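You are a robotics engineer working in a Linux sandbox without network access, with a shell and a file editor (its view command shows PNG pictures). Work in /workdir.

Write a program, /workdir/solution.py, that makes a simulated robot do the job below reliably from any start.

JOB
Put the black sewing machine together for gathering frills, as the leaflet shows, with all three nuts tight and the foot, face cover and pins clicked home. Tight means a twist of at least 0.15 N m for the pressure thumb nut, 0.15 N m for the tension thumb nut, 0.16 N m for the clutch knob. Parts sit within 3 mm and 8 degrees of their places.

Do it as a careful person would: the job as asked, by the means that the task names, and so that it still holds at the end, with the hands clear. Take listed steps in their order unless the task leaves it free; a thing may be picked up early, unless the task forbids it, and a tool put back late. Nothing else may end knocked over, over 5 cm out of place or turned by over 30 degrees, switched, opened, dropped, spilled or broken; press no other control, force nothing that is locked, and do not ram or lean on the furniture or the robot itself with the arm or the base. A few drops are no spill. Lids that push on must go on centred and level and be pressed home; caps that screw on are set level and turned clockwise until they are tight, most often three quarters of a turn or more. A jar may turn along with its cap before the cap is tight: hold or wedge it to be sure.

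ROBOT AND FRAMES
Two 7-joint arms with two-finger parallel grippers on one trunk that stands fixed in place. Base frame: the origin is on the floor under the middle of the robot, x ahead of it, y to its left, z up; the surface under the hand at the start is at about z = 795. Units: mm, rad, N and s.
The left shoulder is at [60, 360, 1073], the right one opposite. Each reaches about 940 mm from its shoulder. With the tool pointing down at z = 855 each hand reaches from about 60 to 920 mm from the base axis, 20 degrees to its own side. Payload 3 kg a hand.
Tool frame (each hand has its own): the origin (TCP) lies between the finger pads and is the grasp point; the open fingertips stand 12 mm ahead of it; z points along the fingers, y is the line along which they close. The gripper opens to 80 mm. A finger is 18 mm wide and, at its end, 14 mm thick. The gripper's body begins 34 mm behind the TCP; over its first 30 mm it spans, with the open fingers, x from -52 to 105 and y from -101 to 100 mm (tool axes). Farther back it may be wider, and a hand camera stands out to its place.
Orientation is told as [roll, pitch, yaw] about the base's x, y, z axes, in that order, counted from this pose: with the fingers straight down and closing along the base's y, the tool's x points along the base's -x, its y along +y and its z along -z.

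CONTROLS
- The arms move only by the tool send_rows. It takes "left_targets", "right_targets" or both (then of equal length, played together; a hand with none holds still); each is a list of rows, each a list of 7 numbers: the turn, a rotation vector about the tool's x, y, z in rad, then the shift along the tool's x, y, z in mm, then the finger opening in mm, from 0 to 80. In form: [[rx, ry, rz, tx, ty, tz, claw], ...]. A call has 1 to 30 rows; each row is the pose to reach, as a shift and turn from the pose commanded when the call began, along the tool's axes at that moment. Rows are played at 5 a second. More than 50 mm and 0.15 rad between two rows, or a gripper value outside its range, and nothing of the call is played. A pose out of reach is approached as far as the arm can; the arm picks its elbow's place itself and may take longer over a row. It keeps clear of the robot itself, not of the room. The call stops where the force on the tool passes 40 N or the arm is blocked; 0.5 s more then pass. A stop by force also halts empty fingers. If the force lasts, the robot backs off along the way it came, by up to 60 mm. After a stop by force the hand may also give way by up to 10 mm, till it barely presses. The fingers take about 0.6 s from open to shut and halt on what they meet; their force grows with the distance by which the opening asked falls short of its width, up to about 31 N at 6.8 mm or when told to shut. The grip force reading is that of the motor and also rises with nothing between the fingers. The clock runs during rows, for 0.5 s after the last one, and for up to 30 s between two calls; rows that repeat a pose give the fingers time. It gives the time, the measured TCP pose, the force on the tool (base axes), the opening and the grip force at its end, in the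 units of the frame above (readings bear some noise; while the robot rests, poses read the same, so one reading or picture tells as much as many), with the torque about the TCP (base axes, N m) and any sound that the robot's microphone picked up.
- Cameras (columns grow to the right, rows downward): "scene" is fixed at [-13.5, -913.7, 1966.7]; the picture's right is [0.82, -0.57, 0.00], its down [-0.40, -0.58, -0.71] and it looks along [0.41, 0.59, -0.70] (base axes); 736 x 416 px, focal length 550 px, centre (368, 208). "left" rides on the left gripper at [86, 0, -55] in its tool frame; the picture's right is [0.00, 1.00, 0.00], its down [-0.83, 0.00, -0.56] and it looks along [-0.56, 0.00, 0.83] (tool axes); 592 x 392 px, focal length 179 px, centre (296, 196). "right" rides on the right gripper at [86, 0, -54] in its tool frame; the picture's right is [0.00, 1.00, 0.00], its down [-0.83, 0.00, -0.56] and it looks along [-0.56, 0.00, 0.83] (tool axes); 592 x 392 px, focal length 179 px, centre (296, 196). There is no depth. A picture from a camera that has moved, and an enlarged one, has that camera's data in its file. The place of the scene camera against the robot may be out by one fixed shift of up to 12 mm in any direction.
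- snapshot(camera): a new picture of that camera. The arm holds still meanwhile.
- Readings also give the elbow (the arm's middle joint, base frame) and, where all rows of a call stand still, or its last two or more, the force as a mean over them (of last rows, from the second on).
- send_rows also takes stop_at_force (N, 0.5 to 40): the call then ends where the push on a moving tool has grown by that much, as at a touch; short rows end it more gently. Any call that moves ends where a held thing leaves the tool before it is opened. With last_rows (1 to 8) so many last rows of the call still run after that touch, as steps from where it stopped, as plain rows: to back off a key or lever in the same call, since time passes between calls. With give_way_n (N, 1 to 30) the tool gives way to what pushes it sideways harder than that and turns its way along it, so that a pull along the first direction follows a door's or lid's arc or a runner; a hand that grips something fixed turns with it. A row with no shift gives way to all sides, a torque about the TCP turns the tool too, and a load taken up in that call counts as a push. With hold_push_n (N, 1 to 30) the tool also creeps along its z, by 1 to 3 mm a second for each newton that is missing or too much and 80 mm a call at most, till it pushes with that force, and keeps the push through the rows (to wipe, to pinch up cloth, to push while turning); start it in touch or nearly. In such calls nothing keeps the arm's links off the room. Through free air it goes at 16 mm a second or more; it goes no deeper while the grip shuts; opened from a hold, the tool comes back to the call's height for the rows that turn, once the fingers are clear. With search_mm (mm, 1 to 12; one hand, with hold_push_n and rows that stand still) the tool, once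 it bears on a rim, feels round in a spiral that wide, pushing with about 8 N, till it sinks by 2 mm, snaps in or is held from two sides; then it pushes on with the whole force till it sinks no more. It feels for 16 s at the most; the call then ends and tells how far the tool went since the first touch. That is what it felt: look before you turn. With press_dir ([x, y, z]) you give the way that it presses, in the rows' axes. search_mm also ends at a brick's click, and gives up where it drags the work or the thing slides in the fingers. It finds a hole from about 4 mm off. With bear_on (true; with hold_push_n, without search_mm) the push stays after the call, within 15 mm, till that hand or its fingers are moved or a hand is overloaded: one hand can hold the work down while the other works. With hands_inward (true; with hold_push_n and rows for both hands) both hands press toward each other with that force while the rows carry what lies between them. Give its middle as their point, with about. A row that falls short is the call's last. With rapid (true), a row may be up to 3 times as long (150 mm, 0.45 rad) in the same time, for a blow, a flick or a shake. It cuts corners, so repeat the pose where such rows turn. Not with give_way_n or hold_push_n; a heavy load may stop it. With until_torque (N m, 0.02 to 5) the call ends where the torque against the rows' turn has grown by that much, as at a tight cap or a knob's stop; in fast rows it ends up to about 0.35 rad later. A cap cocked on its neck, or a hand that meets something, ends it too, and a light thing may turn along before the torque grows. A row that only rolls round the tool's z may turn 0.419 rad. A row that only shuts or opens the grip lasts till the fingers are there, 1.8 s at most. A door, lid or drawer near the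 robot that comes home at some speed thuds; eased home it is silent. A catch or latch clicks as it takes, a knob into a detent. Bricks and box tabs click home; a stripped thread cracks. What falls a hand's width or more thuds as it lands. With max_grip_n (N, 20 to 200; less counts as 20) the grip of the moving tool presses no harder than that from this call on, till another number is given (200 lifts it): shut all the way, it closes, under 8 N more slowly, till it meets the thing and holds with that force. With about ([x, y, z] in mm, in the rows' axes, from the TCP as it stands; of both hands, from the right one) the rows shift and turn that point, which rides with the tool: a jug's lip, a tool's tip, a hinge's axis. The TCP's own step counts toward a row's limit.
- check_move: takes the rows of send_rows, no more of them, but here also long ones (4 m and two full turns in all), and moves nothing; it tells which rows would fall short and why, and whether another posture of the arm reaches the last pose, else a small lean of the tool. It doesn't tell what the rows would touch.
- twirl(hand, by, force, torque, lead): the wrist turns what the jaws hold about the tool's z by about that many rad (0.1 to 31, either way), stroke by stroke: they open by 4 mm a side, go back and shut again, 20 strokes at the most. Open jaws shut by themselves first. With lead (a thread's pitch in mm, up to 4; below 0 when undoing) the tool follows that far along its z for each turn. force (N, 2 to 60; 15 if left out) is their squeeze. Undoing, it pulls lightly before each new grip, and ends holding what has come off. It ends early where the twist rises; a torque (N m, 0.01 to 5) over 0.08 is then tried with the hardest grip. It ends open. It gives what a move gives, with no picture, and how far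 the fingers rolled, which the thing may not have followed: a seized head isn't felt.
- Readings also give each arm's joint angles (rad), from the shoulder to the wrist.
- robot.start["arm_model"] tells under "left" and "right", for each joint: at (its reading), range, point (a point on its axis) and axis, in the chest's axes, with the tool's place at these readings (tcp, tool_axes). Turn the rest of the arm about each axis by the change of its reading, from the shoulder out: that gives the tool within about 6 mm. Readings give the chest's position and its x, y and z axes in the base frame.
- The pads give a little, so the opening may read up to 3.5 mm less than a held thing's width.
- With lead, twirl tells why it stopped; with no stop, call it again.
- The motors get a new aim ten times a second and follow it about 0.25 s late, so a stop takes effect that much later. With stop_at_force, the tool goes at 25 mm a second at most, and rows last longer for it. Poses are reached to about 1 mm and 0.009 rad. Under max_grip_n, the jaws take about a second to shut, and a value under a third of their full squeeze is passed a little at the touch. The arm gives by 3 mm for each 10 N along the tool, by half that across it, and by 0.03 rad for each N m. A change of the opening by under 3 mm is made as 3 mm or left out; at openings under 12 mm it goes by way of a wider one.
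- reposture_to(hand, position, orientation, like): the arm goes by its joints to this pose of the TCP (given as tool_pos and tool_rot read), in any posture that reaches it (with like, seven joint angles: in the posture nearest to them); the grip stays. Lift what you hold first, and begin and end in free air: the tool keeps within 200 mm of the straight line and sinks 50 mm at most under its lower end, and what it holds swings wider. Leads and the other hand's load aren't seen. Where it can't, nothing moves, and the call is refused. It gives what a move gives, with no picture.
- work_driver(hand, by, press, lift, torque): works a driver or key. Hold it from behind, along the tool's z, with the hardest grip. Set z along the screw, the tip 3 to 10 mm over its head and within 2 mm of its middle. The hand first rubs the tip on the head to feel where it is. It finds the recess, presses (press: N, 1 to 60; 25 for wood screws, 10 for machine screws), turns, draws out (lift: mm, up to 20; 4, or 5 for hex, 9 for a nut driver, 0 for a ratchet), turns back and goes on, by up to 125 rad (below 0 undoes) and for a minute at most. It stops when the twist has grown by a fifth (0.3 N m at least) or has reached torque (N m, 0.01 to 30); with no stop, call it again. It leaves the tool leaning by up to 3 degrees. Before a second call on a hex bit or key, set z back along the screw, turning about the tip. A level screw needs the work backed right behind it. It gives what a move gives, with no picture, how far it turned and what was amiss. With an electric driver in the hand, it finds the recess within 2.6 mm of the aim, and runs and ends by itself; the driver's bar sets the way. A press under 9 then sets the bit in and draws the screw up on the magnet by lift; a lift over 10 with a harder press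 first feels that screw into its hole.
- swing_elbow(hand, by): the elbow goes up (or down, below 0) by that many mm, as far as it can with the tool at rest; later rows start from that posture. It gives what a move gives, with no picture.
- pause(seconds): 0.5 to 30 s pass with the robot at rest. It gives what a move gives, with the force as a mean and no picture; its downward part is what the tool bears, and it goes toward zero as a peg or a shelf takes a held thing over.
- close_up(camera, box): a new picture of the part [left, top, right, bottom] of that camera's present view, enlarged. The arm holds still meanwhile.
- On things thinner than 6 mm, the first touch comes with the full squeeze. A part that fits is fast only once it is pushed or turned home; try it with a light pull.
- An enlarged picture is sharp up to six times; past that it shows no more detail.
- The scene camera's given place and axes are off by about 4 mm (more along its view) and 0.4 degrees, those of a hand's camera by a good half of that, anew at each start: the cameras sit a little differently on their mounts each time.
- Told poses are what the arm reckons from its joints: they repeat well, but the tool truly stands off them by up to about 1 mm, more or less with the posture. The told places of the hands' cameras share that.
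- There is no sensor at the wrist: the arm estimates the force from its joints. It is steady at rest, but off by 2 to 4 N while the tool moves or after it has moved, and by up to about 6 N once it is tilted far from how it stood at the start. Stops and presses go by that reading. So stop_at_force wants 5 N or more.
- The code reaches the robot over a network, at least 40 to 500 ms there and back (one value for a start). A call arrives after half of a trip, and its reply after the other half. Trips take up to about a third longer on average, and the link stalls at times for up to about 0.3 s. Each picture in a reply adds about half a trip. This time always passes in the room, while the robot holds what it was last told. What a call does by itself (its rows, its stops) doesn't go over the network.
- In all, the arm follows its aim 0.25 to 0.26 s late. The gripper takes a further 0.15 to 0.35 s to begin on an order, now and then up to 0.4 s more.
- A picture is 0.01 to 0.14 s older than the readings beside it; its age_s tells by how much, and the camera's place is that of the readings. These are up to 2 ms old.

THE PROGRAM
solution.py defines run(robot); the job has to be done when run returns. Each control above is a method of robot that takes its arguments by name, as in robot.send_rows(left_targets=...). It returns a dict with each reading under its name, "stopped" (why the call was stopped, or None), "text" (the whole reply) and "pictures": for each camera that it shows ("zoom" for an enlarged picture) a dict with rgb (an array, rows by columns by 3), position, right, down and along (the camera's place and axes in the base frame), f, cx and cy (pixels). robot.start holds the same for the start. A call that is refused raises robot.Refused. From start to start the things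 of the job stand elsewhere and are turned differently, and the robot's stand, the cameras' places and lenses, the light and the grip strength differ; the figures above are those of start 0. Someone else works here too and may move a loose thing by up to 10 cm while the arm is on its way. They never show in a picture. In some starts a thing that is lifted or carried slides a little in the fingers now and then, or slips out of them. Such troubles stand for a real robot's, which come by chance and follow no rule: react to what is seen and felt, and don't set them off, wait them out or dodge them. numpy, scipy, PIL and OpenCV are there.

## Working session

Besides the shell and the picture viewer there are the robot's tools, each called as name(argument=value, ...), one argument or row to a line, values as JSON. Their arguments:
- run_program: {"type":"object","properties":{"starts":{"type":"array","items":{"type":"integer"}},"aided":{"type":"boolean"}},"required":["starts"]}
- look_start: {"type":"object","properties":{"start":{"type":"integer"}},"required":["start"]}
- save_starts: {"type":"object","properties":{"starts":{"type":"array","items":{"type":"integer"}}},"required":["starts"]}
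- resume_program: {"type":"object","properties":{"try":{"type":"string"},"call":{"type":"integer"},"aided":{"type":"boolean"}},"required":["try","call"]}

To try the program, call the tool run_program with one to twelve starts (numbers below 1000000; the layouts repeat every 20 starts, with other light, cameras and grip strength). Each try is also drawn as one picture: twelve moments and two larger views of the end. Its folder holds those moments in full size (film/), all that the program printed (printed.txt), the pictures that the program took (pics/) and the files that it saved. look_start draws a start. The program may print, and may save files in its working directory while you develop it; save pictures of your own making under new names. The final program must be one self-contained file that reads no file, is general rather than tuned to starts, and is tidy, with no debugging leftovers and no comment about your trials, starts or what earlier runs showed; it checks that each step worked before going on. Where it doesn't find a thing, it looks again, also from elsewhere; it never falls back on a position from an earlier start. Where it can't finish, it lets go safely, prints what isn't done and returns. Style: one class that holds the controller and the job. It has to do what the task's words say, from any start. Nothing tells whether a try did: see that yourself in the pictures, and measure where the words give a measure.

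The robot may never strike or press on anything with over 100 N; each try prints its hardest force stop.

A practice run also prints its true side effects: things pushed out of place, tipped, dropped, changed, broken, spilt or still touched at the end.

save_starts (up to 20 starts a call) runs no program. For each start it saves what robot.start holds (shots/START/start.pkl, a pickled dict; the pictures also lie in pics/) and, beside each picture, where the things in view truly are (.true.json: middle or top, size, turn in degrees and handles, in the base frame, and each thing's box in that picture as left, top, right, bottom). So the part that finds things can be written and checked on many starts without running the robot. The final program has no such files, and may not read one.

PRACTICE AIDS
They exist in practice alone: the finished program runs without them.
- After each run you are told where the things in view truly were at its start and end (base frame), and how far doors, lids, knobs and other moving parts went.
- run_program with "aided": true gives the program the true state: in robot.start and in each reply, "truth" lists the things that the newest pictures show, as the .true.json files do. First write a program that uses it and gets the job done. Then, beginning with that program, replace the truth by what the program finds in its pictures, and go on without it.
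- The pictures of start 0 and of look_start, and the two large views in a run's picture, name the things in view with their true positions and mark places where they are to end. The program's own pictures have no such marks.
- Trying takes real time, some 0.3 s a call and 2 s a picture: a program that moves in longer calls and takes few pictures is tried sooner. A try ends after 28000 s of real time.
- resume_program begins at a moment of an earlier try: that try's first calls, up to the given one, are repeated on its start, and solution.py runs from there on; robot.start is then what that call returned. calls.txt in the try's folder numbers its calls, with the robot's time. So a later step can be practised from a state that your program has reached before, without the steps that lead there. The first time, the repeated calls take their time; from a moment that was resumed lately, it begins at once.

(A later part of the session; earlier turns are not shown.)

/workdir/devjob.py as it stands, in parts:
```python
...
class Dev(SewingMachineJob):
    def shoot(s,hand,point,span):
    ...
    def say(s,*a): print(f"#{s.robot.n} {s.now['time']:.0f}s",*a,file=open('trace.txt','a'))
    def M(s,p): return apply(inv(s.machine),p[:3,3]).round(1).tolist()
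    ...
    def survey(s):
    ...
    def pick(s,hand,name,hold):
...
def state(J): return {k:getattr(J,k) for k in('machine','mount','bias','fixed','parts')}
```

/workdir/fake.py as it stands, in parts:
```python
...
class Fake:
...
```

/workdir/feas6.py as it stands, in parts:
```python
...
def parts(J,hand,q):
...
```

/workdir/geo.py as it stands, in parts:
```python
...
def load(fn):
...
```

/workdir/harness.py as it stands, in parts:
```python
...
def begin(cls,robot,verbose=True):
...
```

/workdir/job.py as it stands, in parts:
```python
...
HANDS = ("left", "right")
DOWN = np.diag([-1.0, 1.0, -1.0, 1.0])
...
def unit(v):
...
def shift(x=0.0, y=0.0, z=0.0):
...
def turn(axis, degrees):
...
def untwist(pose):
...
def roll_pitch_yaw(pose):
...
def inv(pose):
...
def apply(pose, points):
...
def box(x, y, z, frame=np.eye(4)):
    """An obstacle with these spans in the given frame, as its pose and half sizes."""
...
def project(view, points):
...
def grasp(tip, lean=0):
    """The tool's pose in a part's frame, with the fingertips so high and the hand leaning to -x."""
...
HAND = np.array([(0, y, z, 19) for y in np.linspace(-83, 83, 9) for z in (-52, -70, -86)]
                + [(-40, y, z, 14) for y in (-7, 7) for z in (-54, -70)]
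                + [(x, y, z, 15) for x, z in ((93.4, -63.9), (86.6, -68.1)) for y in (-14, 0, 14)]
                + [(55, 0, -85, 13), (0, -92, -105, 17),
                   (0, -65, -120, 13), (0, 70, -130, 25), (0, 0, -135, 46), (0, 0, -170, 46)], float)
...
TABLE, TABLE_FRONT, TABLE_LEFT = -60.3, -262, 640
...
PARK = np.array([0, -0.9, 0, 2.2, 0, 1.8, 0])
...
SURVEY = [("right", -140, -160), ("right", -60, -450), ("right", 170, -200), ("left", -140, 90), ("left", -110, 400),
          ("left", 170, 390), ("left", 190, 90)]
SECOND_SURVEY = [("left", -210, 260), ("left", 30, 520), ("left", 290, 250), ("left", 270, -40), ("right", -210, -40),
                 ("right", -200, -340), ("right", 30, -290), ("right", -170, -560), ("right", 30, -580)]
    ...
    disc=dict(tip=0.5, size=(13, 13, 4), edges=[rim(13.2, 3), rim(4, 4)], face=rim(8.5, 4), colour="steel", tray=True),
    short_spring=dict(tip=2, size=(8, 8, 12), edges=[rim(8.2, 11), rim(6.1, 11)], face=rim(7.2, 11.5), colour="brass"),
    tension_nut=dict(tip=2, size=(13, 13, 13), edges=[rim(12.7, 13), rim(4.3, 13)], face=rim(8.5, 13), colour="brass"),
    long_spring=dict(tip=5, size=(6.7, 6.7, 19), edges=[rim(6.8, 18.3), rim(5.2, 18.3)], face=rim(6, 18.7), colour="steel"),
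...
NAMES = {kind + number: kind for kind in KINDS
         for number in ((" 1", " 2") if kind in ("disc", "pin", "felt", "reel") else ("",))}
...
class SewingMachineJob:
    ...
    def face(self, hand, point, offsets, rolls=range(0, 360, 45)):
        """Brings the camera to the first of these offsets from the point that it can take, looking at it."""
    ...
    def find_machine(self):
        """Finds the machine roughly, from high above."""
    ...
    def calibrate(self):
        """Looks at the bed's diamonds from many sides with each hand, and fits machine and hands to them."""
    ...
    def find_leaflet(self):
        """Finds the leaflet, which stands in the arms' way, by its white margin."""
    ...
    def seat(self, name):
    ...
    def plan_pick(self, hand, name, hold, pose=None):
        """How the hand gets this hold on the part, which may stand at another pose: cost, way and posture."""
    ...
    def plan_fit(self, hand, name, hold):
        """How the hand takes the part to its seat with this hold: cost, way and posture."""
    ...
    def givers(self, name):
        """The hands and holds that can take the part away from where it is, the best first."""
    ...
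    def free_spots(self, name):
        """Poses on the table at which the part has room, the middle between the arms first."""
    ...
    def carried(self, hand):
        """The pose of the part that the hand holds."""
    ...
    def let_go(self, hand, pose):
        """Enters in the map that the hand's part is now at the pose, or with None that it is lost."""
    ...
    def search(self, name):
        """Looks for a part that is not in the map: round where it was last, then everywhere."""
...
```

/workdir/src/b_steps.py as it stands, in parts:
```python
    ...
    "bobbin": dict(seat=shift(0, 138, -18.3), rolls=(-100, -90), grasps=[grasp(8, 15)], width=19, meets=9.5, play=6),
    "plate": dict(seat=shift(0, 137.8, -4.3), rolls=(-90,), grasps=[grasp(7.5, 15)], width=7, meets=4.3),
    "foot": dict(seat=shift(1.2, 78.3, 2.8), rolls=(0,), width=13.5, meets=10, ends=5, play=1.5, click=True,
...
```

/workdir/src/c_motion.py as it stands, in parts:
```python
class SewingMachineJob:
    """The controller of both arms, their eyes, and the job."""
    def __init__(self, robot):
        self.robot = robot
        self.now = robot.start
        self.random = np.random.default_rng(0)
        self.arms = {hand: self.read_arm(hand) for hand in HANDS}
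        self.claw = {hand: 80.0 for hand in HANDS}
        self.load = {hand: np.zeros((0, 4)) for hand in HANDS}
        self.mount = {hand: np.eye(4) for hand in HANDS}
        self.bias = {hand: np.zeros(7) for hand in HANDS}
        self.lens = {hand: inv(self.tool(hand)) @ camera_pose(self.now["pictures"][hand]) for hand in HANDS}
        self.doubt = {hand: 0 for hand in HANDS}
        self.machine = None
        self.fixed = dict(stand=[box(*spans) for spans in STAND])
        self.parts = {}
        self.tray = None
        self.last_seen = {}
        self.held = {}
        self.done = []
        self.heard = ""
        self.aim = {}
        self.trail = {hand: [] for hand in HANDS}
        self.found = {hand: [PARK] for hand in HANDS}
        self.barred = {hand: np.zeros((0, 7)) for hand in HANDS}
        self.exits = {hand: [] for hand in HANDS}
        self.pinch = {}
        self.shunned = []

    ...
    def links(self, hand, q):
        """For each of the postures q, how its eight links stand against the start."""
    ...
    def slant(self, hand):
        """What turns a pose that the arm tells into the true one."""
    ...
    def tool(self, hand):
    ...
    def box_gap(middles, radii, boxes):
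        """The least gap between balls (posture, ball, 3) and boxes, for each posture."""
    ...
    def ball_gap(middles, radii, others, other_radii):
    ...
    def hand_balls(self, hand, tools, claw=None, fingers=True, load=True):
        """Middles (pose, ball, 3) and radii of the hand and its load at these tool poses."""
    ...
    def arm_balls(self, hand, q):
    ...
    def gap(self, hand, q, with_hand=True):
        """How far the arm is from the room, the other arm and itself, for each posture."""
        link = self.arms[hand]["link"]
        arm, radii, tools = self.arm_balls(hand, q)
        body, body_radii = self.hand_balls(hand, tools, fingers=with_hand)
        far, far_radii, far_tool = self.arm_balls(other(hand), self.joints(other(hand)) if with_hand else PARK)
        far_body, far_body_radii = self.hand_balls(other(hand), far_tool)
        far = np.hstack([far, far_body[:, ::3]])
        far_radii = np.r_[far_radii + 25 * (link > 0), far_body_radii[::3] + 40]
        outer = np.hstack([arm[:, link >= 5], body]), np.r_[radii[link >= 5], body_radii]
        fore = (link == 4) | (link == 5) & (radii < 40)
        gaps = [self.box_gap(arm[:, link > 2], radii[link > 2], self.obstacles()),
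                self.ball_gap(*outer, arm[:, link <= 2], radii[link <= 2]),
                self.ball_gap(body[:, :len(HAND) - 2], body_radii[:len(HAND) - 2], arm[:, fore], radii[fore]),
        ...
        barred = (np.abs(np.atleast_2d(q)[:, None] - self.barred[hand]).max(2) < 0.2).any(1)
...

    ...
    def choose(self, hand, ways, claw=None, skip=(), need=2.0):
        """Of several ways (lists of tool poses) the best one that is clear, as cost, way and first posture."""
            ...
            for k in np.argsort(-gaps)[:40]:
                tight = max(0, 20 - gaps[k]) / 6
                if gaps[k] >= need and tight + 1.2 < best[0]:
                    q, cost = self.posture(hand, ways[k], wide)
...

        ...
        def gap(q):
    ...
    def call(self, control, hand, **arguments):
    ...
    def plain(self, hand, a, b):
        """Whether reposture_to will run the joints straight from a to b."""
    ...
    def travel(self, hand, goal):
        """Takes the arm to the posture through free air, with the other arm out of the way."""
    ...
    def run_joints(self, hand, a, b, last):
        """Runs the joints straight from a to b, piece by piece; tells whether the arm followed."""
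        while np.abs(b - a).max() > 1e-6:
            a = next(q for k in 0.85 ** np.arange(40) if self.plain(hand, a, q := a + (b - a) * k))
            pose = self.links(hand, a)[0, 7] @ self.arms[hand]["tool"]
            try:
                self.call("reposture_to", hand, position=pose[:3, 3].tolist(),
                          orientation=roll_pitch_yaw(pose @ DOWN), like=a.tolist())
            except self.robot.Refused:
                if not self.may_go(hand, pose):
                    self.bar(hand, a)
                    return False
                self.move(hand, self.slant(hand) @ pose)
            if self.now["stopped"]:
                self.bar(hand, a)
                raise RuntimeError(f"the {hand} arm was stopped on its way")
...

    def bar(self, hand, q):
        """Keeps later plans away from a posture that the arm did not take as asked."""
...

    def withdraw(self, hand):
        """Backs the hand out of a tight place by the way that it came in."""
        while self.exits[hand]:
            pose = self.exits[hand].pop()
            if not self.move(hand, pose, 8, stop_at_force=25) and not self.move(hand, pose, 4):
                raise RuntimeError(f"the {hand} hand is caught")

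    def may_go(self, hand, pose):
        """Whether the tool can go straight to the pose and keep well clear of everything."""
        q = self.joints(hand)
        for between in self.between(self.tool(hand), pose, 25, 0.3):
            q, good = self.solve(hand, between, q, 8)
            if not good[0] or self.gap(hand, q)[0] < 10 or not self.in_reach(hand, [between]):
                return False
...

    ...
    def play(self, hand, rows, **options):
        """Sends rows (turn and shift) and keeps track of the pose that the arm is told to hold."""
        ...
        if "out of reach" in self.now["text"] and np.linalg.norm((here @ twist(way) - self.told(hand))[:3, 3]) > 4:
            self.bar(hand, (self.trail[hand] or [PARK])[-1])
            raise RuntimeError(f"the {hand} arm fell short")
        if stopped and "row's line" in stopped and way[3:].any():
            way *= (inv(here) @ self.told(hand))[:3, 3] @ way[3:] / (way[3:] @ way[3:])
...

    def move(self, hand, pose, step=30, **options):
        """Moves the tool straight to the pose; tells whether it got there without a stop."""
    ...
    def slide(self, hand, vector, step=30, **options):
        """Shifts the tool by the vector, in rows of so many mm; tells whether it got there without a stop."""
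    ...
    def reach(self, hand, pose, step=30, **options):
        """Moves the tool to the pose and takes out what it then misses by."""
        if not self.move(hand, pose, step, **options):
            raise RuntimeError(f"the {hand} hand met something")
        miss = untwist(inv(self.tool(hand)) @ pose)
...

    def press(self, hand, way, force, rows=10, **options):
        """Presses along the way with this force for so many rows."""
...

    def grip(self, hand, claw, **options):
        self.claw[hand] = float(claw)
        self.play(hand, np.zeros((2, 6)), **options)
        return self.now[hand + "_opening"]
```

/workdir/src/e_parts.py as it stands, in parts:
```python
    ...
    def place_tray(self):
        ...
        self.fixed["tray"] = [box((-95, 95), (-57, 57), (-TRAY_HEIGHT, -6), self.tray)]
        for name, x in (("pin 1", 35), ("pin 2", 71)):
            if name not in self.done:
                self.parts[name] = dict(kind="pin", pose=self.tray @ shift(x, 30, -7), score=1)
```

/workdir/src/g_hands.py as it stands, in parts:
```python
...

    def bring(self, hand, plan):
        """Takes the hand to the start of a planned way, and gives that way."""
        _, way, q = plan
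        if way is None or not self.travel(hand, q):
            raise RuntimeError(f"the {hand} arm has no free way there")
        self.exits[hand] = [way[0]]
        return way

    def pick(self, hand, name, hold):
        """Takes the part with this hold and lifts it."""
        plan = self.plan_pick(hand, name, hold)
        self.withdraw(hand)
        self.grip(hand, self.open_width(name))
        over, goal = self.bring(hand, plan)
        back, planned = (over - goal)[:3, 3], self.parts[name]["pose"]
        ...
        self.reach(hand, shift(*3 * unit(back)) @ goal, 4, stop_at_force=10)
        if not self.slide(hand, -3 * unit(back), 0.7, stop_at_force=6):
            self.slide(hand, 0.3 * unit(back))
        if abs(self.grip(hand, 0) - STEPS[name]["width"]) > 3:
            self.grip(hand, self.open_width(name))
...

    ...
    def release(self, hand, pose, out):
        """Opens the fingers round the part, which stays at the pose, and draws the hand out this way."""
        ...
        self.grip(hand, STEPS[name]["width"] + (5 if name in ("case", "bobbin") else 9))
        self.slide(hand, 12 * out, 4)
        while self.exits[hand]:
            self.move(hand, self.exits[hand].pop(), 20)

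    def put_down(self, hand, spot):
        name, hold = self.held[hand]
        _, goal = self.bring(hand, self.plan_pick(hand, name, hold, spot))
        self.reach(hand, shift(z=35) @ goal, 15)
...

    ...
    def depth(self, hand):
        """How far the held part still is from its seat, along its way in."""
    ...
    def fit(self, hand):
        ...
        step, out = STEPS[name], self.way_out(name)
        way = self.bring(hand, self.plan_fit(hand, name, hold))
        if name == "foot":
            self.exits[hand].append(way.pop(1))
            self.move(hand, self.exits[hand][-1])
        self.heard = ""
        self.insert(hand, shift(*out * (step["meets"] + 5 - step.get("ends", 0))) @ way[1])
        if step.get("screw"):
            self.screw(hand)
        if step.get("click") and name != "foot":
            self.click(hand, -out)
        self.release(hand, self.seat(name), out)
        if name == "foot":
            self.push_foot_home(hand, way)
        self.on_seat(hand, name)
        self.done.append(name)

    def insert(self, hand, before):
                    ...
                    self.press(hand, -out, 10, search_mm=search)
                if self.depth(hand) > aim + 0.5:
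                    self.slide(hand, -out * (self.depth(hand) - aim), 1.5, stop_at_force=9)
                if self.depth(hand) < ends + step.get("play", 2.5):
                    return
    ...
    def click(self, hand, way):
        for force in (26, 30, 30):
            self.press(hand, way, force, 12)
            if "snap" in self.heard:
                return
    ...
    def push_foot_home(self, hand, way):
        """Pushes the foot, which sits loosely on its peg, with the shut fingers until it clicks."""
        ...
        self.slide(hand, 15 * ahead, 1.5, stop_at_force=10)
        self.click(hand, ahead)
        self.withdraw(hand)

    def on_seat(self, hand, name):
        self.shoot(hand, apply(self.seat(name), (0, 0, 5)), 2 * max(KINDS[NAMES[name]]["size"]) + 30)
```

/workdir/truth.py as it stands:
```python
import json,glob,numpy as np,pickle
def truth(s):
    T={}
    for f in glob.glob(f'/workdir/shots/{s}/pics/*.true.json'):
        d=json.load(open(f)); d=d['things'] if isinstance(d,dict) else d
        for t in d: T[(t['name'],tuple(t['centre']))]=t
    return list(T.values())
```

```bash
cd /workdir && grep -n -E "long_spring" runs/021_start169/trace.txt | head -5 | cut -c1-200; grep -E "wheel|felt 2" runs/021_start172/trace.txt | cut -c1-200; grep -n -B1 -A1 ">> " runs/021_start162/trace.txt | cut -c1-200
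```

```text
25:#474 933s pick long_spring l lean0 [-131.5, -194.8, -60.3] [0.58 0.7 25d] [0.58 1.9 39d] o 28.0
26:#474 933s !! long_spring the left hand met something
27:#483 942s pick long_spring l lean0 [-131.6, -194.1, -60.3] [0.60 0.2 25d] [0.56 1.5 39d] o 28.0
28:#483 942s !! long_spring the left hand met something
29:#492 952s pick long_spring l lean0 [-131.6, -193.8, -60.3] [0.63 0.5 25d] [0.56 1.6 39d] o 28.0
#846 1641s pick wheel r lean0 [-162.2, -352.9, -60.3] o 46.6
#846 1641s !! wheel the right arm fell short
#851 1648s pick wheel r lean0 [-162.2, -352.9, -60.3] o 46.6
#851 1648s !! wheel the right arm fell short
#857 1659s pick wheel r lean0 [-162.2, -352.9, -60.3] o 46.6
#857 1659s !! wheel the right arm fell short
#866 1678s pick wheel r lean0 [-162.2, -352.9, -60.3] o 46.6
#866 1678s !! wheel the right arm fell short
#873 1689s pick wheel r lean0 [-162.2, -352.9, -60.3] o 46.6
#873 1689s !! wheel the right arm fell short
#888 1710s pick wheel r lean0 [-162.2, -352.9, -60.3] [0.57 0.2 0d] [0.67 0.9 36d] o 32.7
#913 1747s    fit wheel r stop(-1.1 0.7 10.8|-7 2 -7) S3(-1.3 1.2 0.8|-6 0 -6) stop(-1.2 1.2 0.8|-6 0 -7)
#1119 2259s pick felt 2 l lean0 [190.1, 250.6, -44.1] [0.85 0.3 0d] [0.87 1.0 40d] o 42.4
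#1119 2259s !! felt 2 the left hand met something
#1133 2277s pick felt 2 l lean0 [190.4, 250.8, -44.1] [0.86 0.2 0d] [0.88 0.8 40d] o 27.4
#1142 2295s    fit felt 2 l free(0.0 0.6 12.9|-2 -2 1)
40-#694 1758s    put washer [-176.1, -262.1, -60.3] [0.73 1.7 13d]
41:#707 1782s       >> send_rows right the force on the tool passed its limit at 40 N (th  [-176.6, -262.5, -46.9]
42-#711 1789s pick washer r lean0 [-176.1, -262.1, -60.3] [0.76 1.0 7d] [0.64 0.4 39d] o 30.0
```

```bash
cd /workdir && python lg2.py 021_start169 464 475; echo; python lg2.py 021_start172 836 858; echo; python lg2.py 021_start162 704 711;  python - <<'E'
import pickle
f=open('/workdir/runs/021_start169/log.pkl','rb')
while True:
    n,name,kw,r=pickle.load(f)
    if n in(473,474): print(n,name,r['text'])
    if n>474: break
f=open('/workdir/runs/021_start172/log.pkl','rb')
while True:
    n,name,kw,r=pickle.load(f)
    if n in(846,851): print(n,name,r['text'][:900])
    if n>852: break
E
```

```text
464 919.8 repos r 0 [-94.8, -324.8, 477.6] F [0.7, 0.0, -1.6] o 34.5 0.0  
465 921.3 repos r 0 [-131.3, -330.0, 514.0] F [0.7, 1.3, -1.5] o 34.5 0.0  
466 924.4 repos l 0 [93.9, 38.5, 625.5] F [0.2, 0.0, -0.4] o 28.0 0.1  
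467 927.0 repos l 0 [-180.1, -280.6, 131.2] F [-0.2, 0.5, -0.2] o 28.0 0.0  
468 928.3 repos l 0 [-131.3, -194.8, 37.7] F [-0.1, -1.0, -0.5] o 28.0 0.2  
469 929.1 send_ l 1 [-122.7, -179.0, 37.8] F [-1.3, -1.2, -1.3] o 28.0 0.0  
471 930.1 send_ l 1 [-131.2, -194.5, 37.8] F [-0.2, 2.2, 0.1] o 28.0 0.0  
472 931.1 send_ l 2 [-131.2, -193.6, -5.6] F [-1.3, 0.2, 1.8] o 28.0 0.2  
474 932.7 send_ l 9 [-131.4, -194.1, -10.7] F [-2.0, 0.4, 3.1] o 28.0 0.1 stopped in row 4 (left hand): changed by as much as was aske  stop_a=10
475 935.8 send_ l 7 [-131.0, -194.0, 38.5] F [-0.4, -0.7, -0.8] o 28.0 0.1   stop_a=25

837 1619.3 repos r 0 [-32.3, -579.8, 289.8] F [-1.8, -0.2, 1.9] o 32.7 0.0  
840 1628.6 repos r 0 [-170.0, -622.4, 290.2] F [-0.6, 1.9, -0.8] o 32.7 0.2  
843 1635.3 send_ r 2 [-169.9, -622.6, 290.2] F [-0.6, 1.9, -0.9] o 46.6 0.1  
844 1638.0 repos r 0 [18.4, -591.3, 144.6] F [-2.6, -3.0, 2.2] o 46.6 0.0  
845 1640.4 repos r 0 [-162.0, -353.0, 50.4] F [1.1, 1.1, -0.5] o 46.6 0.0  
846 1641.4 send_ r 3 [-186.0, -310.8, 50.3] F [0.3, 1.3, 1.8] o 46.6 0.1  
847 1644.7 send_ r 7 [-161.9, -353.1, 50.9] F [-2.6, 3.1, 1.7] o 46.6 0.0   stop_a=25
848 1645.5 send_ r 1 [-162.1, -353.2, 50.2] F [-1.4, 1.8, 1.9] o 46.6 0.0   stop_a=25
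849 1646.5 send_ r 2 [-162.1, -353.2, 50.2] F [-1.4, 1.7, 1.9] o 46.6 0.0  
850 1647.4 repos r 0 [-162.0, -353.1, 50.3] F [-0.4, 1.9, 1.6] o 46.6 0.1  
851 1648.3 send_ r 3 [-185.9, -312.6, 50.0] F [1.8, 0.0, 2.1] o 46.6 0.1  
852 1651.6 send_ r 6 [-161.2, -352.5, 50.6] F [-1.2, 3.1, 1.4] o 46.6 0.1   stop_a=25
853 1652.4 send_ r 1 [-161.3, -352.4, 50.5] F [-1.2, 3.1, 1.4] o 46.6 0.0   stop_a=25
854 1653.3 send_ r 2 [-161.3, -352.4, 50.5] F [-1.1, 3.2, 1.4] o 46.6 0.1  
855 1655.7 repos r 0 [-68.3, -313.4, 36.1] F [-2.2, 2.0, 0.0] o 46.6 0.1  
856 1657.2 repos r 0 [-161.9, -353.4, 50.5] F [-0.5, 1.5, 2.0] o 46.6 0.0  
857 1659.0 send_ r 3 [-199.3, -331.9, 83.3] F [-1.4, 0.0, 2.0] o 46.6 0.1  
858 1662.5 send_ r 7 [-161.5, -352.5, 51.6] F [-1.0, 3.1, 1.0] o 46.6 0.0   stop_a=25

705 1779.2 send_ r 9 [-177.4, -263.6, -46.0] F [1.5, 1.8, 1.8] o 44.8 0.0   stop_a=10
706 1780.4 send_ r 1 [-177.4, -263.7, -45.9] F [1.5, 1.9, 1.9] o 44.8 0.0  
707 1782.2 send_ r 5 [-176.6, -263.5, -48.2] F [0.5, 0.4, -0.3] o 44.8 0.0 stopped in row 5 (right hand): passed its limit at 40 N (the  stop_a=6
708 1783.4 send_ r 1 [-176.6, -263.6, -48.1] F [0.5, 0.6, -0.2] o 44.8 0.0  
709 1785.2 send_ r 2 [-176.7, -263.6, -48.0] F [0.4, 0.6, 0.5] o 30.0 40.1  
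710 1786.8 send_ r 3 [-176.7, -263.7, -38.2] F [0.6, 1.1, -0.4] o 30.0 40.1  
711 1788.7 send_ r 5 [-175.9, -263.1, 30.9] F [1.7, 1.2, 0.9] o 30.0 39.9  
474 send_rows time: 932.7
left_tool_pos: [308.3, -223.6, 789.1]
left_tool_rot: [-0.002, 0.0, 1.049]
left_ft_force: [-2.0, 0.4, 3.1]
left_moment: [-0.01, -0.01, 0.24]
left_opening: 28.0
left_gripper_force: 0.1
left_joint angles: [1.855, 0.88, -0.74, 1.817, 0.826, 0.784, 1.724]
left_elbow: [34.2, 74.0, 1228.0]
right_tool_pos: [308.5, -359.4, 1313.8]
right_tool_rot: [0.0, -0.043, 0.0]
right_ft_force: [-0.3, 0.6, -0.9]
right_moment: [0.04, 0.06, 0.08]
right_opening: 34.5
right_gripper_force: 0.0
right_joint angles: [-0.003, -0.899, 0.002, 2.197, 0.002, 1.799, -0.002]
right_elbow: [-136.0, -358.9, 1333.8]
left joints allow a turn about the tool's z of: [6.283, -0.349]
chest position: [0.2, -0.1, 1073.0]
chest axes: [[1.0, 0.0, 0.0], [0.0, 1.0, 0.0], [0.0, 0.0, 1.0]]
stopped in row 4 (left hand): the force on the tool changed by as much as was asked; the commanded pose now lies on the row's line, as far along as the tool got
846 send_rows time: 1641.4
left_tool_pos: [308.3, 359.8, 1313.6]
left_tool_rot: [0.0, -0.043, 0.0]
left_ft_force: [-1.3, -1.9, -0.8]
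left_moment: [0.22, -0.08, -0.02]
left_opening: 28.9
left_gripper_force: 0.1
left_joint angles: [0.002, -0.901, -0.002, 2.199, 0.0, 1.799, 0.002]
left_elbow: [-136.1, 360.9, 1334.0]
right_tool_pos: [254.8, -340.0, 850.5]
right_tool_rot: [0.0, 0.003, 2.093]
right_ft_force: [0.3, 1.3, 1.8]
right_moment: [-0.2, 0.05, -0.1]
right_opening: 46.6
right_gripper_force: 0.1
right_joint angles: [1.733, 0.234, -1.848, 2.876, -2.532, -0.396, 0.354]
right_elbow: [130.0, -295.9, 1386.0]
right hand out of reach, approached as far as the arm can: row 2 (row 2: the arm would meet the robot's body; short by 8.0 mm and 0.0 rad)
right joints allow a turn about the tool's z of: [0.0, 0.0]
chest position: [-0.2, -0.1, 1072.8]
chest axes: [[1.0, -0.0001, 0.0], [0.0001, 1.0, 0.0001], [0.0, -0.00
851 send_rows time: 1648.3
left_tool_pos: [308.4, 360.0, 1313.5]
left_tool_rot: [0.0, -0.043, 0.0]
left_ft_force: [-0.9, -0.2, 0.7]
left_moment: [0.13, -0.17, -0.07]
left_opening: 28.9
left_gripper_force: 0.0
left_joint angles: [0.002, -0.901, -0.002, 2.199, 0.0, 1.799, 0.002]
left_elbow: [-136.1, 360.9, 1334.0]
right_tool_pos: [254.9, -341.8, 850.2]
right_tool_rot: [0.0, 0.004, 2.093]
right_ft_force: [1.8, 0.0, 2.1]
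right_moment: [-0.14, 0.28, 0.12]
right_opening: 46.6
right_gripper_force: 0.1
right_joint angles: [1.709, 0.253, -1.845, 2.883, -2.485, -0.403, 0.288]
right_elbow: [131.0, -292.0, 1385.2]
right hand out of reach, approached as far as the arm can: row 2 (row 2: the arm would meet the robot's body; short by 9.0 mm and 0.0 rad)
right joints allow a turn about the tool's z of: [0.0, -4.363]
chest position: [-0.2, -0.0, 1072.8]
chest axes: [[1.0, 0.0, 0.0], [0.0, 1.0, 0.0], [0.0, 0.0, 1.0]]
s
```

```bash
cd /workdir && cat > t_self.py <<'E'
from devjob import *
from fake import Fake
import glob,re
def gaps(J,h,q):
    link=J.arms[h]['link']; arm,radii,tools=J.arm_balls(h,q); body,br=J.hand_balls(h,tools,20)
    outer=np.hstack([arm[:,link>=5],body]),np.r_[radii[link>=5],br]; fore=(link==4)|(link==5)&(radii<40)
    return np.c_[J.ball_gap(*outer,arm[:,link<=2],radii[link<=2]),J.ball_gap(*outer,arm[:,link==0],radii[link==0]),J.ball_gap(body[:,:len(HAND)-2],br[:len(HAND)-2],arm[:,fore],radii[fore]),J.box_gap(arm[:,link>2],radii[link>2],J.fixed['stand'])]
ok=[];bad=[]
for d in sorted(glob.glob('runs/01[6-9]_*')+glob.glob('runs/02*')):
    s=int(d.split('start')[1]); J=SewingMachineJob(Fake(s)); f=open(d+'/log.pkl','rb')
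    while True:
        try: n,name,kw,r=pickle.load(f)
        except Exception: break
        if name=='close_up': continue
        h=kw.get('hand') or ('left' if 'left_targets' in kw else 'right'); q=np.array(r[h+'_joint angles'])
        m=re.search(r'out of reach.*?\((.*?);',r['text'])
        (bad if m else ok).append((s,n,h,q,gaps(J,h,q[None])[0],m and m.group(1)))
for s,n,h,q,g,m in bad: print(s,n,h[0],q.round(2),g.round(),m)
G=np.array([o[4] for o in ok]); Q=np.array([o[3] for o in ok])
print(len(G),np.sort(G,0)[[0,3,10,30,100,300]].round(),np.sort(Q[:,3])[::-1][[0,3,10,30,100,300]], J.arms['left']['limits'])
E
python t_self.py
```

```text
148 111 l [ 0.5   0.74 -1.4   1.88 -2.12 -0.58  2.08] [209. 349.  71. 335.] row 4: joint 6, 7 at its end (1 is at the shoulder)
148 112 l [ 0.54  0.74 -1.41  1.9  -2.11 -0.57  2.08] [208. 345.  71. 328.] row 1: joint 6, 7 at its end (1 is at the shoulder)
148 113 l [ 0.63  0.76 -1.44  1.96 -2.08 -0.57  2.07] [204. 334.  72. 315.] row 2: joint 6, 7 at its end (1 is at the shoulder)
148 114 l [ 0.72  0.75 -1.47  2.01 -2.08 -0.56  2.09] [200. 324.  72. 298.] row 2: joint 6, 7 at its end (1 is at the shoulder)
151 1026 r [-0.39  0.63  0.8   2.16  1.64  1.05  2.07] [263. 358.  94. 347.] row 15: joint 7 at its end (1 is at the shoulder)
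156 418 l [ 2.16  1.71 -1.31  2.34 -2.56  0.23 -3.66] [185. 214.  90.  15.] row 12: joint 2, 7 at its end (1 is at the shoulder)
162 530 r [ 2.27  1.72 -1.4   1.82 -0.06  0.44  2.07] [241. 329. 108. -20.] row 18: joint 2, 7 at its end (1 is at the shoulder)
172 764 r [ 1.93  1.65 -2.06  1.92  1.47  2.06  2.07] [273. 438.  46.  51.] row 16: joint 7 at its end (1 is at the shoulder)
172 846 r [ 1.73  0.23 -1.85  2.88 -2.53 -0.4   0.35] [ 28.  36.  99. 163.] row 2: the arm would meet the robot's body
172 851 r [ 1.71  0.25 -1.84  2.88 -2.48 -0.4   0.29] [ 28.  37.  96. 162.] row 2: the arm would meet the robot's body
172 857 r [ 2.08  0.32 -2.29  2.9  -2.63 -0.51 -0.17] [ 25.  63.  76. 134.] row 3: the arm would meet the robot's body
172 866 r [ 2.02  0.31 -2.35  2.91 -2.66 -0.5  -0.78] [ 24.  56.  71. 148.] row 3: the arm would meet the robot's body
172 873 r [ 1.8   0.18 -2.13  2.84 -2.77 -0.43 -1.19] [ 35.  68.  78. 191.] row 2: the arm would meet the robot's body
173 623 r [ 0.23  1.41  1.24  2.06 -2.86  2.21  2.08] [221. 292.  37. 103.] row 23: joint 5, 7 at its end (1 is at the shoulder)
173 753 l [ 2.21 -1.72 -1.04  2.23 -1.35  2.08 -3.64] [173. 265.  56. 266.] row 13: joint 2, 7 at its end (1 is at the shoulder)
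173 963 r [-0.3   0.32  0.35  2.45  1.57  1.46  2.08] [247. 278.  77. 292.] row 6: joint 7 at its end (1 is at the shoulder)
178 545 l [-0.44  1.45  1.9   1.53 -1.45  1.88 -3.64] [222. 387.  65. 343.] row 11: joint 7 at its end (1 is at the shoulder)
179 475 r [-0.    1.28  1.17  2.   -2.85  1.87  2.07] [224. 307.  56. 172.] row 19: joint 5, 7 at its end (1 is at the shoulder)
179 651 l [-0.65  1.51  1.96  1.68 -1.46  1.97 -3.64] [215. 364.  62. 324.] row 15: joint 7 at its end (1 is at the shoulder)
11602 [[ 21.  21.  37. -20.]
 [ 24.  24.  41.  22.]
 [ 27.  27.  45.  32.]
 [ 42.  43.  52.  37.]
 [ 54.  64.  60.  52.]
 [ 80. 117.  70.  66.]] [3.03 3.03 2.99 2.98 2.94 2.85] [[-2.86 -1.73 -2.86  0.1  -2.86 -0.58 -3.65]
 [ 2.86  1.73  2.86  3.04  2.86  3.12  2.08]]
```

```bash
cd /workdir && python vv.py '021_start1[67]*' 'pin 1|felt 2' 'sight|on_seat' 4 16 && cat geo.py | head -40
```

```text
import json, glob, numpy as np, cv2, pickle
def load(fn):
    j=json.load(open(fn[:-4]+'.json'))
    for k in ('position','right','down','along'): j[k]=np.array(j[k],float)
    j['rgb']=cv2.imread(fn)[:,:,::-1].copy(); j['fn']=fn
    return j
def proj(p,X):
    X=np.asarray(X,float)-p['position']
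    z=X@p['along']
    return np.stack([p['cx']+p['f']*(X@p['right'])/z, p['cy']+p['f']*(X@p['down'])/z],-1)
def ray(p,uv):
    uv=np.asarray(uv,float)
    d=p['along']+((uv[...,:1]-p['cx'])*p['right']+(uv[...,1:]-p['cy'])*p['down'])/p['f']
    return d/np.linalg.norm(d,axis=-1,keepdims=True)
def hit(p,uv,z,n=(0,0,1)):
    n=np.array(n,float); d=ray(p,uv)
    return p['position']+d*((z-p['position']@n)/(d@n))[...,None]
def tri(obs):
    A=np.zeros((3,3)); b=np.zeros(3)
    for p,uv in obs:
        d=ray(p,uv); M=np.eye(3)-np.outer(d,d); A+=M; b+=M@p['position']
    X=np.linalg.solve(A,b)
    return X,[float(np.linalg.norm(np.cross(ray(p,uv),X-p['position']))) for p,uv in obs]
def rect(p,O,ex,ey,W,H,s):
    """plane picture: pixel (i,j) = O+ex*(i-W/2)/s+ey*(j-H/2)/s"""
    i,j=np.meshgrid((np.arange(W)-W/2)/s,(np.arange(H)-H/2)/s)
    X=np.array(O,float)+i[...,None]*np.array(ex,float)+j[...,None]*np.array(ey,float)
    uv=proj(p,X).astype(np.float32)-0.5
    return cv2.remap(p['rgb'],uv[...,0],uv[...,1],cv2.INTER_CUBIC)
def save(fn,im): cv2.imwrite(fn,np.ascontiguousarray(im[:,:,::-1]))
def sheet(ims,cols,labels=None):
    h=max(i.shape[0] for i in ims); w=max(i.shape[1] for i in ims)
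    rows=(len(ims)+cols-1)//cols
    o=np.zeros((rows*h,cols*w,3),np.uint8)
    for k,im in enumerate(ims):
        y,x=k//cols*h,k%cols*w
        if im.ndim==2: im=np.dstack([im]*3)
        o[y:y+im.shape[0],x:x+im.shape[1]]=im
        if labels is not None: cv2.putText(o,str(labels[k]),(x+4,y+16),0,0.55,(255,255,0),1,cv2.LINE_AA)
    return o
```

View /workdir/v/a.png

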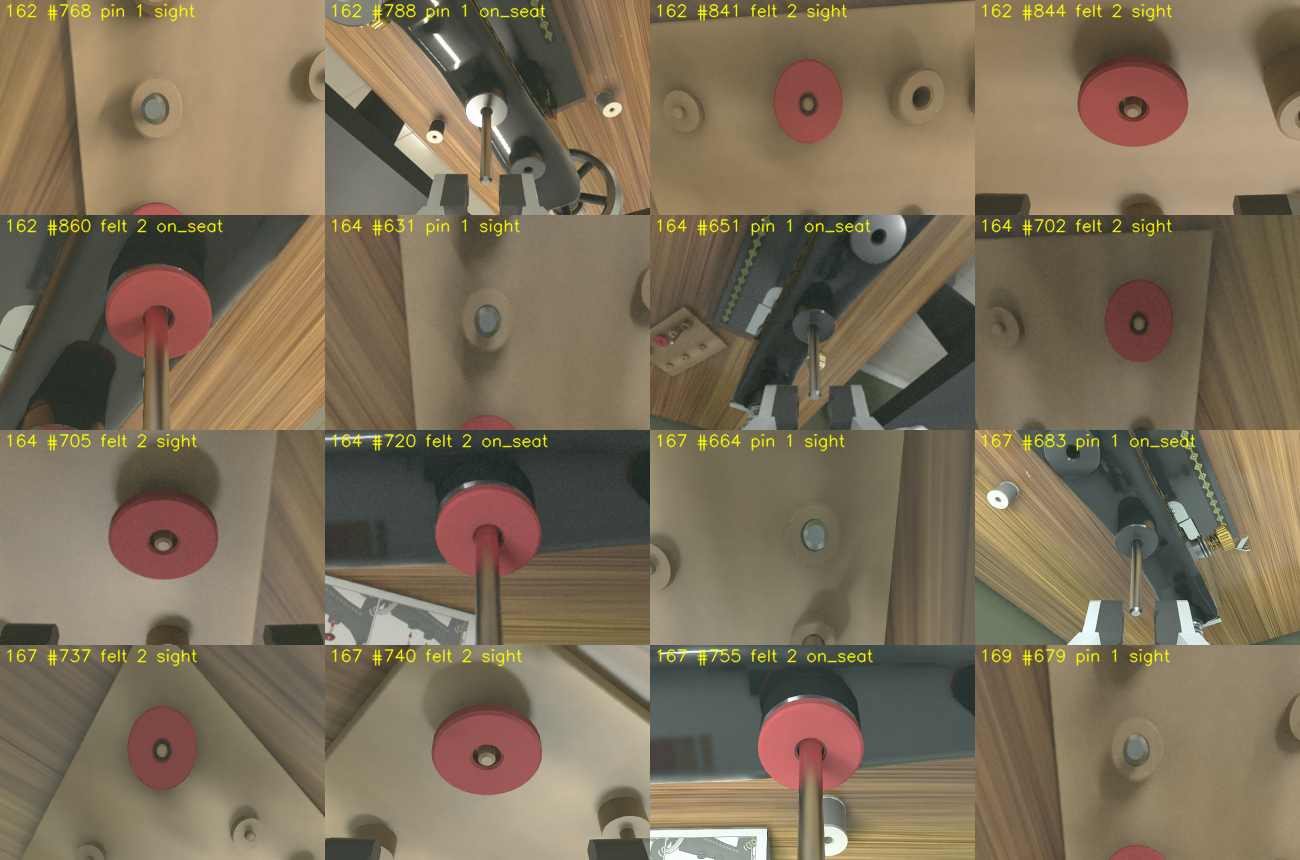

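```bash
cd /workdir && cp -r src src_021 && python - <<'E'
import re
def sub(f,a,b,n=1):
    s=open('src/'+f).read(); assert s.count(a)>=1,(f,a); assert n==0 or s.count(a)==n,(f,a,s.count(a)); open('src/'+f,'w').write(s.replace(a,b))
m='c_motion.py'
sub(m,"        self.exits = {hand: [] for hand in HANDS}\n","        self.mishaps = {hand: [] for hand in HANDS}\n        self.exits = {hand: [] for hand in HANDS}\n")
sub(m,"self.ball_gap(*outer, arm[:, link <= 2], radii[link <= 2]),","self.ball_gap(*outer, arm[:, link <= 2], radii[link <= 2] + 30),")
sub(m,"""                tight = max(0, 20 - gaps[k]) / 6
""","""                misses = [untwist(inv(pose) @ ways[k][1 % len(ways[k])]) for pose in self.mishaps[hand]]
                tight = max(0, 20 - gaps[k]) / 6 + 4 * sum(np.abs(miss / (0.4, 0.4, 0.4, 60, 60, 110)).max() < 1 for miss in misses)
""")
sub(m,'''        while np.abs(b - a).max() > 1e-6:
            a = next(q for k in 0.85 ** np.arange(40) if self.plain(hand, a, q := a + (b - a) * k))
            pose = self.links(hand, a)[0, 7] @ self.arms[hand]["tool"]
            try:
                self.call("reposture_to", hand, position=pose[:3, 3].tolist(),
                          orientation=roll_pitch_yaw(pose @ DOWN), like=a.tolist())
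            except self.robot.Refused:
                if not self.may_go(hand, pose):
                    self.bar(hand, a)
                    return False
                self.move(hand, self.slant(hand) @ pose)
            if self.now["stopped"]:
''','''        longest = np.inf
        while (rest := np.abs(b - a).max()) > 1e-6:
            share = next(k for k in min(1, longest / rest) * 0.85 ** np.arange(40) if self.plain(hand, a, a + (b - a) * k))
            q = a + (b - a) * share
            pose = self.links(hand, q)[0, 7] @ self.arms[hand]["tool"]
            try:
                self.call("reposture_to", hand, position=pose[:3, 3].tolist(),
                          orientation=roll_pitch_yaw(pose @ DOWN), like=q.tolist())
            except self.robot.Refused:
                if share * rest > 0.4:
                    longest = 0.7 * share * rest
                    continue
                if not self.may_go(hand, pose, min(10, self.gap(hand, [a, q]).min() - 5)):
                    self.bar(hand, q)
                    return False
                self.move(hand, self.slant(hand) @ pose, 15)
            a = q
            if self.now["stopped"]:
''')
sub(m,'''    def withdraw(self, hand):
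        """Backs the hand out of a tight place by the way that it came in."""
        while self.exits[hand]:
            pose = self.exits[hand].pop()
            if not self.move(hand, pose, 8, stop_at_force=25) and not self.move(hand, pose, 4):
                raise RuntimeError(f"the {hand} hand is caught")

    def may_go(self, hand, pose):
        """Whether the tool can go straight to the pose and keep well clear of everything."""
''','''    def mishap(self, hand, what):
        """Ends the present attempt, and lets later plans prefer other poses of this hand."""
        self.mishaps[hand] = self.mishaps[hand][-5:] + [self.tool(hand)]
        self.bar(hand, (self.trail[hand] or [PARK])[-1])
        raise RuntimeError(f"the {hand} hand {what}")

    def withdraw(self, hand):
        """Backs the hand out of a tight place by the way that it came in, without turning it."""
        while self.exits[hand]:
            place = self.exits[hand].pop()[:3, 3]
            if not any(self.slide(hand, place - self.tool(hand)[:3, 3], step, stop_at_force=25) for step in (8, 3)):
                raise RuntimeError(f"the {hand} hand is caught")

    def may_go(self, hand, pose, need=10):
        """Whether the tool can go straight to the pose and keep so far from everything."""
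''')
sub(m,"self.gap(hand, q)[0] < 10 or","self.gap(hand, q)[0] < need or")
sub(m,'''            self.bar(hand, (self.trail[hand] or [PARK])[-1])
            raise RuntimeError(f"the {hand} arm fell short")
''','''            self.mishap(hand, "fell short")
''',2)
sub(m,'''            raise RuntimeError(f"the {hand} hand met something")''','''            self.mishap(hand, "met something")''')
sub(m,'''        self.claw[hand] = float(claw)
        self.play(hand, np.zeros((2, 6)), **options)
        return''','''        self.claw[hand] = float(claw)
        if not self.play(hand, np.zeros((2, 6))):
            self.slide(hand, -self.tool(hand)[:3, 2])
            self.play(hand, np.zeros((2, 6)))
        return''')
sub(m,"def grip(self, hand, claw, **options):\n",'def grip(self, hand, claw):\n        """Sets the opening of the fingers, which may first have to come off the table; gives what it then is."""\n')
g='g_hands.py'
sub(g,'''    def bring(self, hand, plan):
        """Takes the hand to the start of a planned way, and gives that way."""
        _, way, q = plan
        if way is None or not self.travel(hand, q):
            raise RuntimeError(f"the {hand} arm has no free way there")
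        self.exits[hand] = [way[0]]
        return way
''','''    def bring(self, hand, planner, *arguments):
        """Takes the hand to the start of a way that the planner finds for it, and gives that way."""
        for _ in range(3):
            _, way, q = planner(hand, *arguments)
            if way is not None and self.travel(hand, q):
                self.exits[hand] = [way[0]]
                return way
            if way is not None:
                self.bar(hand, q)
        raise RuntimeError(f"the {hand} arm has no free way there")
''')
sub(g,"        plan = self.plan_pick(hand, name, hold)\n","")
sub(g,"self.bring(hand, plan)","self.bring(hand, self.plan_pick, name, hold)")
sub(g,"self.bring(hand, self.plan_pick(hand, name, hold, spot))","self.bring(hand, self.plan_pick, name, hold, spot)")
sub(g,"self.bring(hand, self.plan_fit(hand, name, hold))","self.bring(hand, self.plan_fit, name, hold)")
sub(g,'''        if not self.slide(hand, -3 * unit(back), 0.7, stop_at_force=6):
            self.slide(hand, 0.3 * unit(back))
''','''        low = apply(goal, 12 * Z)[2] < self.machine[2, 3] + TABLE + 1.5
        if not self.slide(hand, -(3 + 2 * low) * unit(back), 0.7, stop_at_force=6) or low:
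            self.slide(hand, 0.9 * unit(back))
''')
sub(g,'''        self.slide(hand, 12 * out, 4)
        while self.exits[hand]:
            self.move(hand, self.exits[hand].pop(), 20)
''','''        self.slide(hand, 12 * out, 4)
        self.withdraw(hand)
''')
sub(g,'''        self.release(hand, self.seat(name), out)
        if name == "foot":
            self.push_foot_home(hand, way)
        self.on_seat(hand, name)
        self.done.append(name)
''','''        if name == "foot":
            self.release(hand, None, out)
            self.push_foot_home(hand, way)
        else:
            self.done.append(name)
            self.release(hand, self.seat(name), out)
        self.on_seat(hand, name)
''')
sub(g,'''        self.click(hand, ahead)
        self.withdraw(hand)''','''        self.click(hand, ahead)
        self.parts["foot"] = dict(kind="foot", pose=self.seat("foot"), score=1)
        self.done.append("foot")
        self.withdraw(hand)''')
sub(g,'''                if self.depth(hand) < ends + step.get("play", 2.5):''','''                if self.depth(hand) < ends + step.get("play", 2.5) or "snap" in self.heard:''')
sub(g,'''                if self.depth(hand) > aim + 0.5:''','''                if self.depth(hand) > aim + 0.5 and "snap" not in self.heard:''')
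sub(g,'''        for force in (26, 30, 30):
            self.press(hand, way, force, 12)
            if "snap" in self.heard:''','''        """Presses until the catch is heard, at last a little deeper than the arm's sense of force asks."""
        for force, deeper in ((26, 0), (30, 0), (30, 1.5), (30, 2.5)):
            self.press(hand, way, force, 12)
            if deeper and "snap" not in self.heard:
                self.slide(hand, deeper * way, 0.5)
            if "snap" in self.heard:''')
sub('b_steps.py',"grasps=[grasp(7.5, 15)], width=7, meets=4.3)","grasps=[grasp(7.5, 15)], width=7, meets=4.3, play=1.3)")
sub('e_parts.py','''        for name, x in (("pin 1", 35), ("pin 2", 71)):
''','''        self.fixed["cups"] = [box((x - 8, x + 8), (22, 38), (-6, 20), self.tray) for x in (35, 71)]
        for name, x in (("pin 1", 35), ("pin 2", 71)):
''')
E
sh build.sh; grep -n "let_go" src/*.py; (timeout 560 python t_plan.py 0 1 2 3 4 5 6 7 8 9 > o1.txt 2>&1 &  timeout 560 python t_plan.py 10 11 12 13 14 15 16 17 18 19 > o2.txt 2>&1; wait); cat o1.txt o2.txt
```

```text
src/c_motion.py:306:            self.let_go(hand, None)
src/g_hands.py:112:    def let_go(self, hand, pose):
src/g_hands.py:123:        self.let_go(hand, pose)
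0 [540.  70.] (5s) foot:r17/2>l3+5 long:l15/4>l1+1 pres:r15/4>l1+0 23
1 [489. 123.] (3s) plat:l17/2>l3+4 foot:r17/2>l3+5 disc:l0/2>r1+3 disc:l0/1>r1+2 reel:r29/2>l1+0 23
2 [540. 172.] (6s) foot:r17/1>r4+6 disc:l0/2>r1+3 disc:l0/2>r1+2 tens:l15/2>r1+1 long:r15/1>l1+1 39
3 [639. -80.] [bobbin STUCK] [reel 1 r29 10] (34s) **bobbin: no arm can take it** foot:l15/1>l4+4 pin :l0/1>r1+1 felt:l0/1>r1+2 48
4 [640. -30.] (19s) foot:l15/1>l3+4 shor:l15/3>l1+1 pres:l21/6>l1+1 reel:r15/6>r1+0 40
5 [590. -80.] (3s) plat:l31/5>l1+4 13
6 [541.  24.] [long_spring r15 2] (4s) foot:r15/1>l5+4 shor:l15/1>l1+1 pres:l15/1>l1+0 15
7 [ 540. -128.] [pressure_nut l15 3] (4s) foot:r17/1>l2+6 reel:r15/4>r1+0 15
8 [489. 421.] [knob l15 6] (8s) case:l1+7 foot:l17/2>l2+6 disc:l5+7 tens:l6+7 pres:r15/4>l2+0 27
9 [440. -29.] (6s) foot:r15/2>l4+5 shor:r15/1>l4+1 27
10 [440.  70.] (6s) foot:r17/3>l5+6 disc:l0/2>r4+3 disc:l0/2>r4+2 whee:l0/3>r3+2 57
11 [540. 271.] (4s) foot:r17/1>r5+5 disc:l0/2>r1+5 disc:l0/1>r1+5 shor:l0/1>r1+4 reel:r29/2>l1+0 27
12 [441. -29.] [reel 1 r29 5] (26s) foot:r17/2>r3+6 shor:r15/5>l1+1 tens:l15/2>l1+1 long:r15/3>l1+1 pres:r15/2>r4+0 whee:l0/4>r1+1 60
13 [490. 121.] [pressure_nut r0 4] (5s) foot:r17/1>l3+5 disc:l0/1>r1+3 disc:l0/2>r1+2 tens:r15/4>r1+1 34
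14 [487.  23.] (22s) plat:r1+7 foot:r17/1>l3+5 shor:r15/1>r1+1 long:r15/5>l1+1 pres:r15/2>l1+0 reel:r23/4>l1+0 62
15 [443.  69.] (7s) bobb:r0/3>l2+4 plat:r0/5>l1+4 foot:r15/2>l3+6 disc:l0/2>r2+3 disc:l0/2>r2+2 63
16 [639.  71.] (2s) foot:l15/1>r2+6 knob:r15/3>r1+1 12
17 [591. 217.] [long_spring r15 3] (6s) reel:r0/1>l1+0 20
18 [640. -30.] (27s) foot:l15/1>l3+4 shor:r15/3>r1+1 long:l52/6>r1+1 pres:r15/3>l1+1 52
19 [640.  71.] [reel 2 l67 11] (41s) tens:l15/2>l1+1 pres:r15/2>l1+0 58
```

```bash
cd /workdir && python -c "
from truth import truth
for t in truth(0)[:3]: print(t)
" && cat > solution.py <<'E'
import sys; sys.path.append('/workdir')
from devjob import *
import traceback
def run(robot):
    J=begin(Dev,robot,0); rng=np.random.default_rng(int(robot.start['right_tool_pos'][0]*10+robot.start['left_tool_pos'][1]*100))
    J.find_machine(); J.calibrate(); J.find_leaflet(); J.survey(); spots={}
    for name in ['pin 1','foot','long_spring','reel 1','pressure_nut','bobbin','short_spring','tension_nut','pin 2','reel 2','case','knob','disc 1','felt 1','plate']:
        J.doing=name
        for _ in range(3):
            try:
                if name not in J.parts: J.search(name)
                cost,hand,hold=J.givers(name)[0]; J.pick(hand,name,hold)
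                S=J.free_spots(name); best=(np.inf,)
                for spot in [S[k] for k in rng.permutation(len(S))[:6]]:
                    h=rng.uniform(90,200); t=rng.uniform(25,70)
                    ways=[[shift(*spot[:3,3])@shift(z=h)@turn(Z,a)@turn(Y,t)@DOWN] for a in range(0,360,45)]
                    best=J.choose(hand,ways,need=15)
                    if best[0]<6: break
                J.travel(hand,best[2]); P=J.carried(hand); J.let_go(hand,None); J.grip(hand,60); J.robot.pause(seconds=2)
                spots[name]=P; J.say('dropped',name,J.M(P),round(t))
                J.parts[name]=dict(kind=NAMES[name],pose=shift(*P[:2,3],J.machine[2,3]+TABLE),score=1)
                break
            except Exception as e: J.say('!!',name,repr(e))
    J.doing='over'
    for hand,x,y in SURVEY+SECOND_SURVEY:
        point=apply(J.machine,(x,y,TABLE)); toward=unit(np.r_[J.arms[hand]['point'][0,:2]-point[:2],0])
        if x<0 and J.face(hand,point,[430*Z+toward*d for d in (0,50,100,150)]):
            v=J.shoot(hand,point,430)
            for t in J.robot.truth or []:
                p=np.array(t['centre'],float)
                if np.abs(project(v,p)-(296,196)).max()<190 and max(t['size'])<70: J.doing=t['name']; J.shoot(hand,p,170)
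            J.doing='over'
    pickle.dump(state(J),open('map.pkl','wb'))
E
```

```text
{'name': 'bobbin case', 'centre': [321.0, 368.0, 745.0], 'size': [31.0, 31.0, 11.0], 'yaw': 137.0, 'tilt': 0, 'foot_top_z': [740.0, 751.0], 'box': [239, 45, 253, 62]}
{'name': 'wound bobbin', 'centre': [806.0, 244.0, 746.0], 'size': [19.0, 20.0, 12.0], 'yaw': -155.0, 'tilt': 0, 'foot_top_z': [740.0, 751.0]}
{'name': 'bobbin cover plate', 'centre': [397.0, 456.0, 747.0], 'size': [67.0, 63.0, 14.0], 'yaw': 64.0, 'tilt': 0, 'foot_top_z': [740.0, 754.0], 'box': [268, 71, 301, 109]}
```

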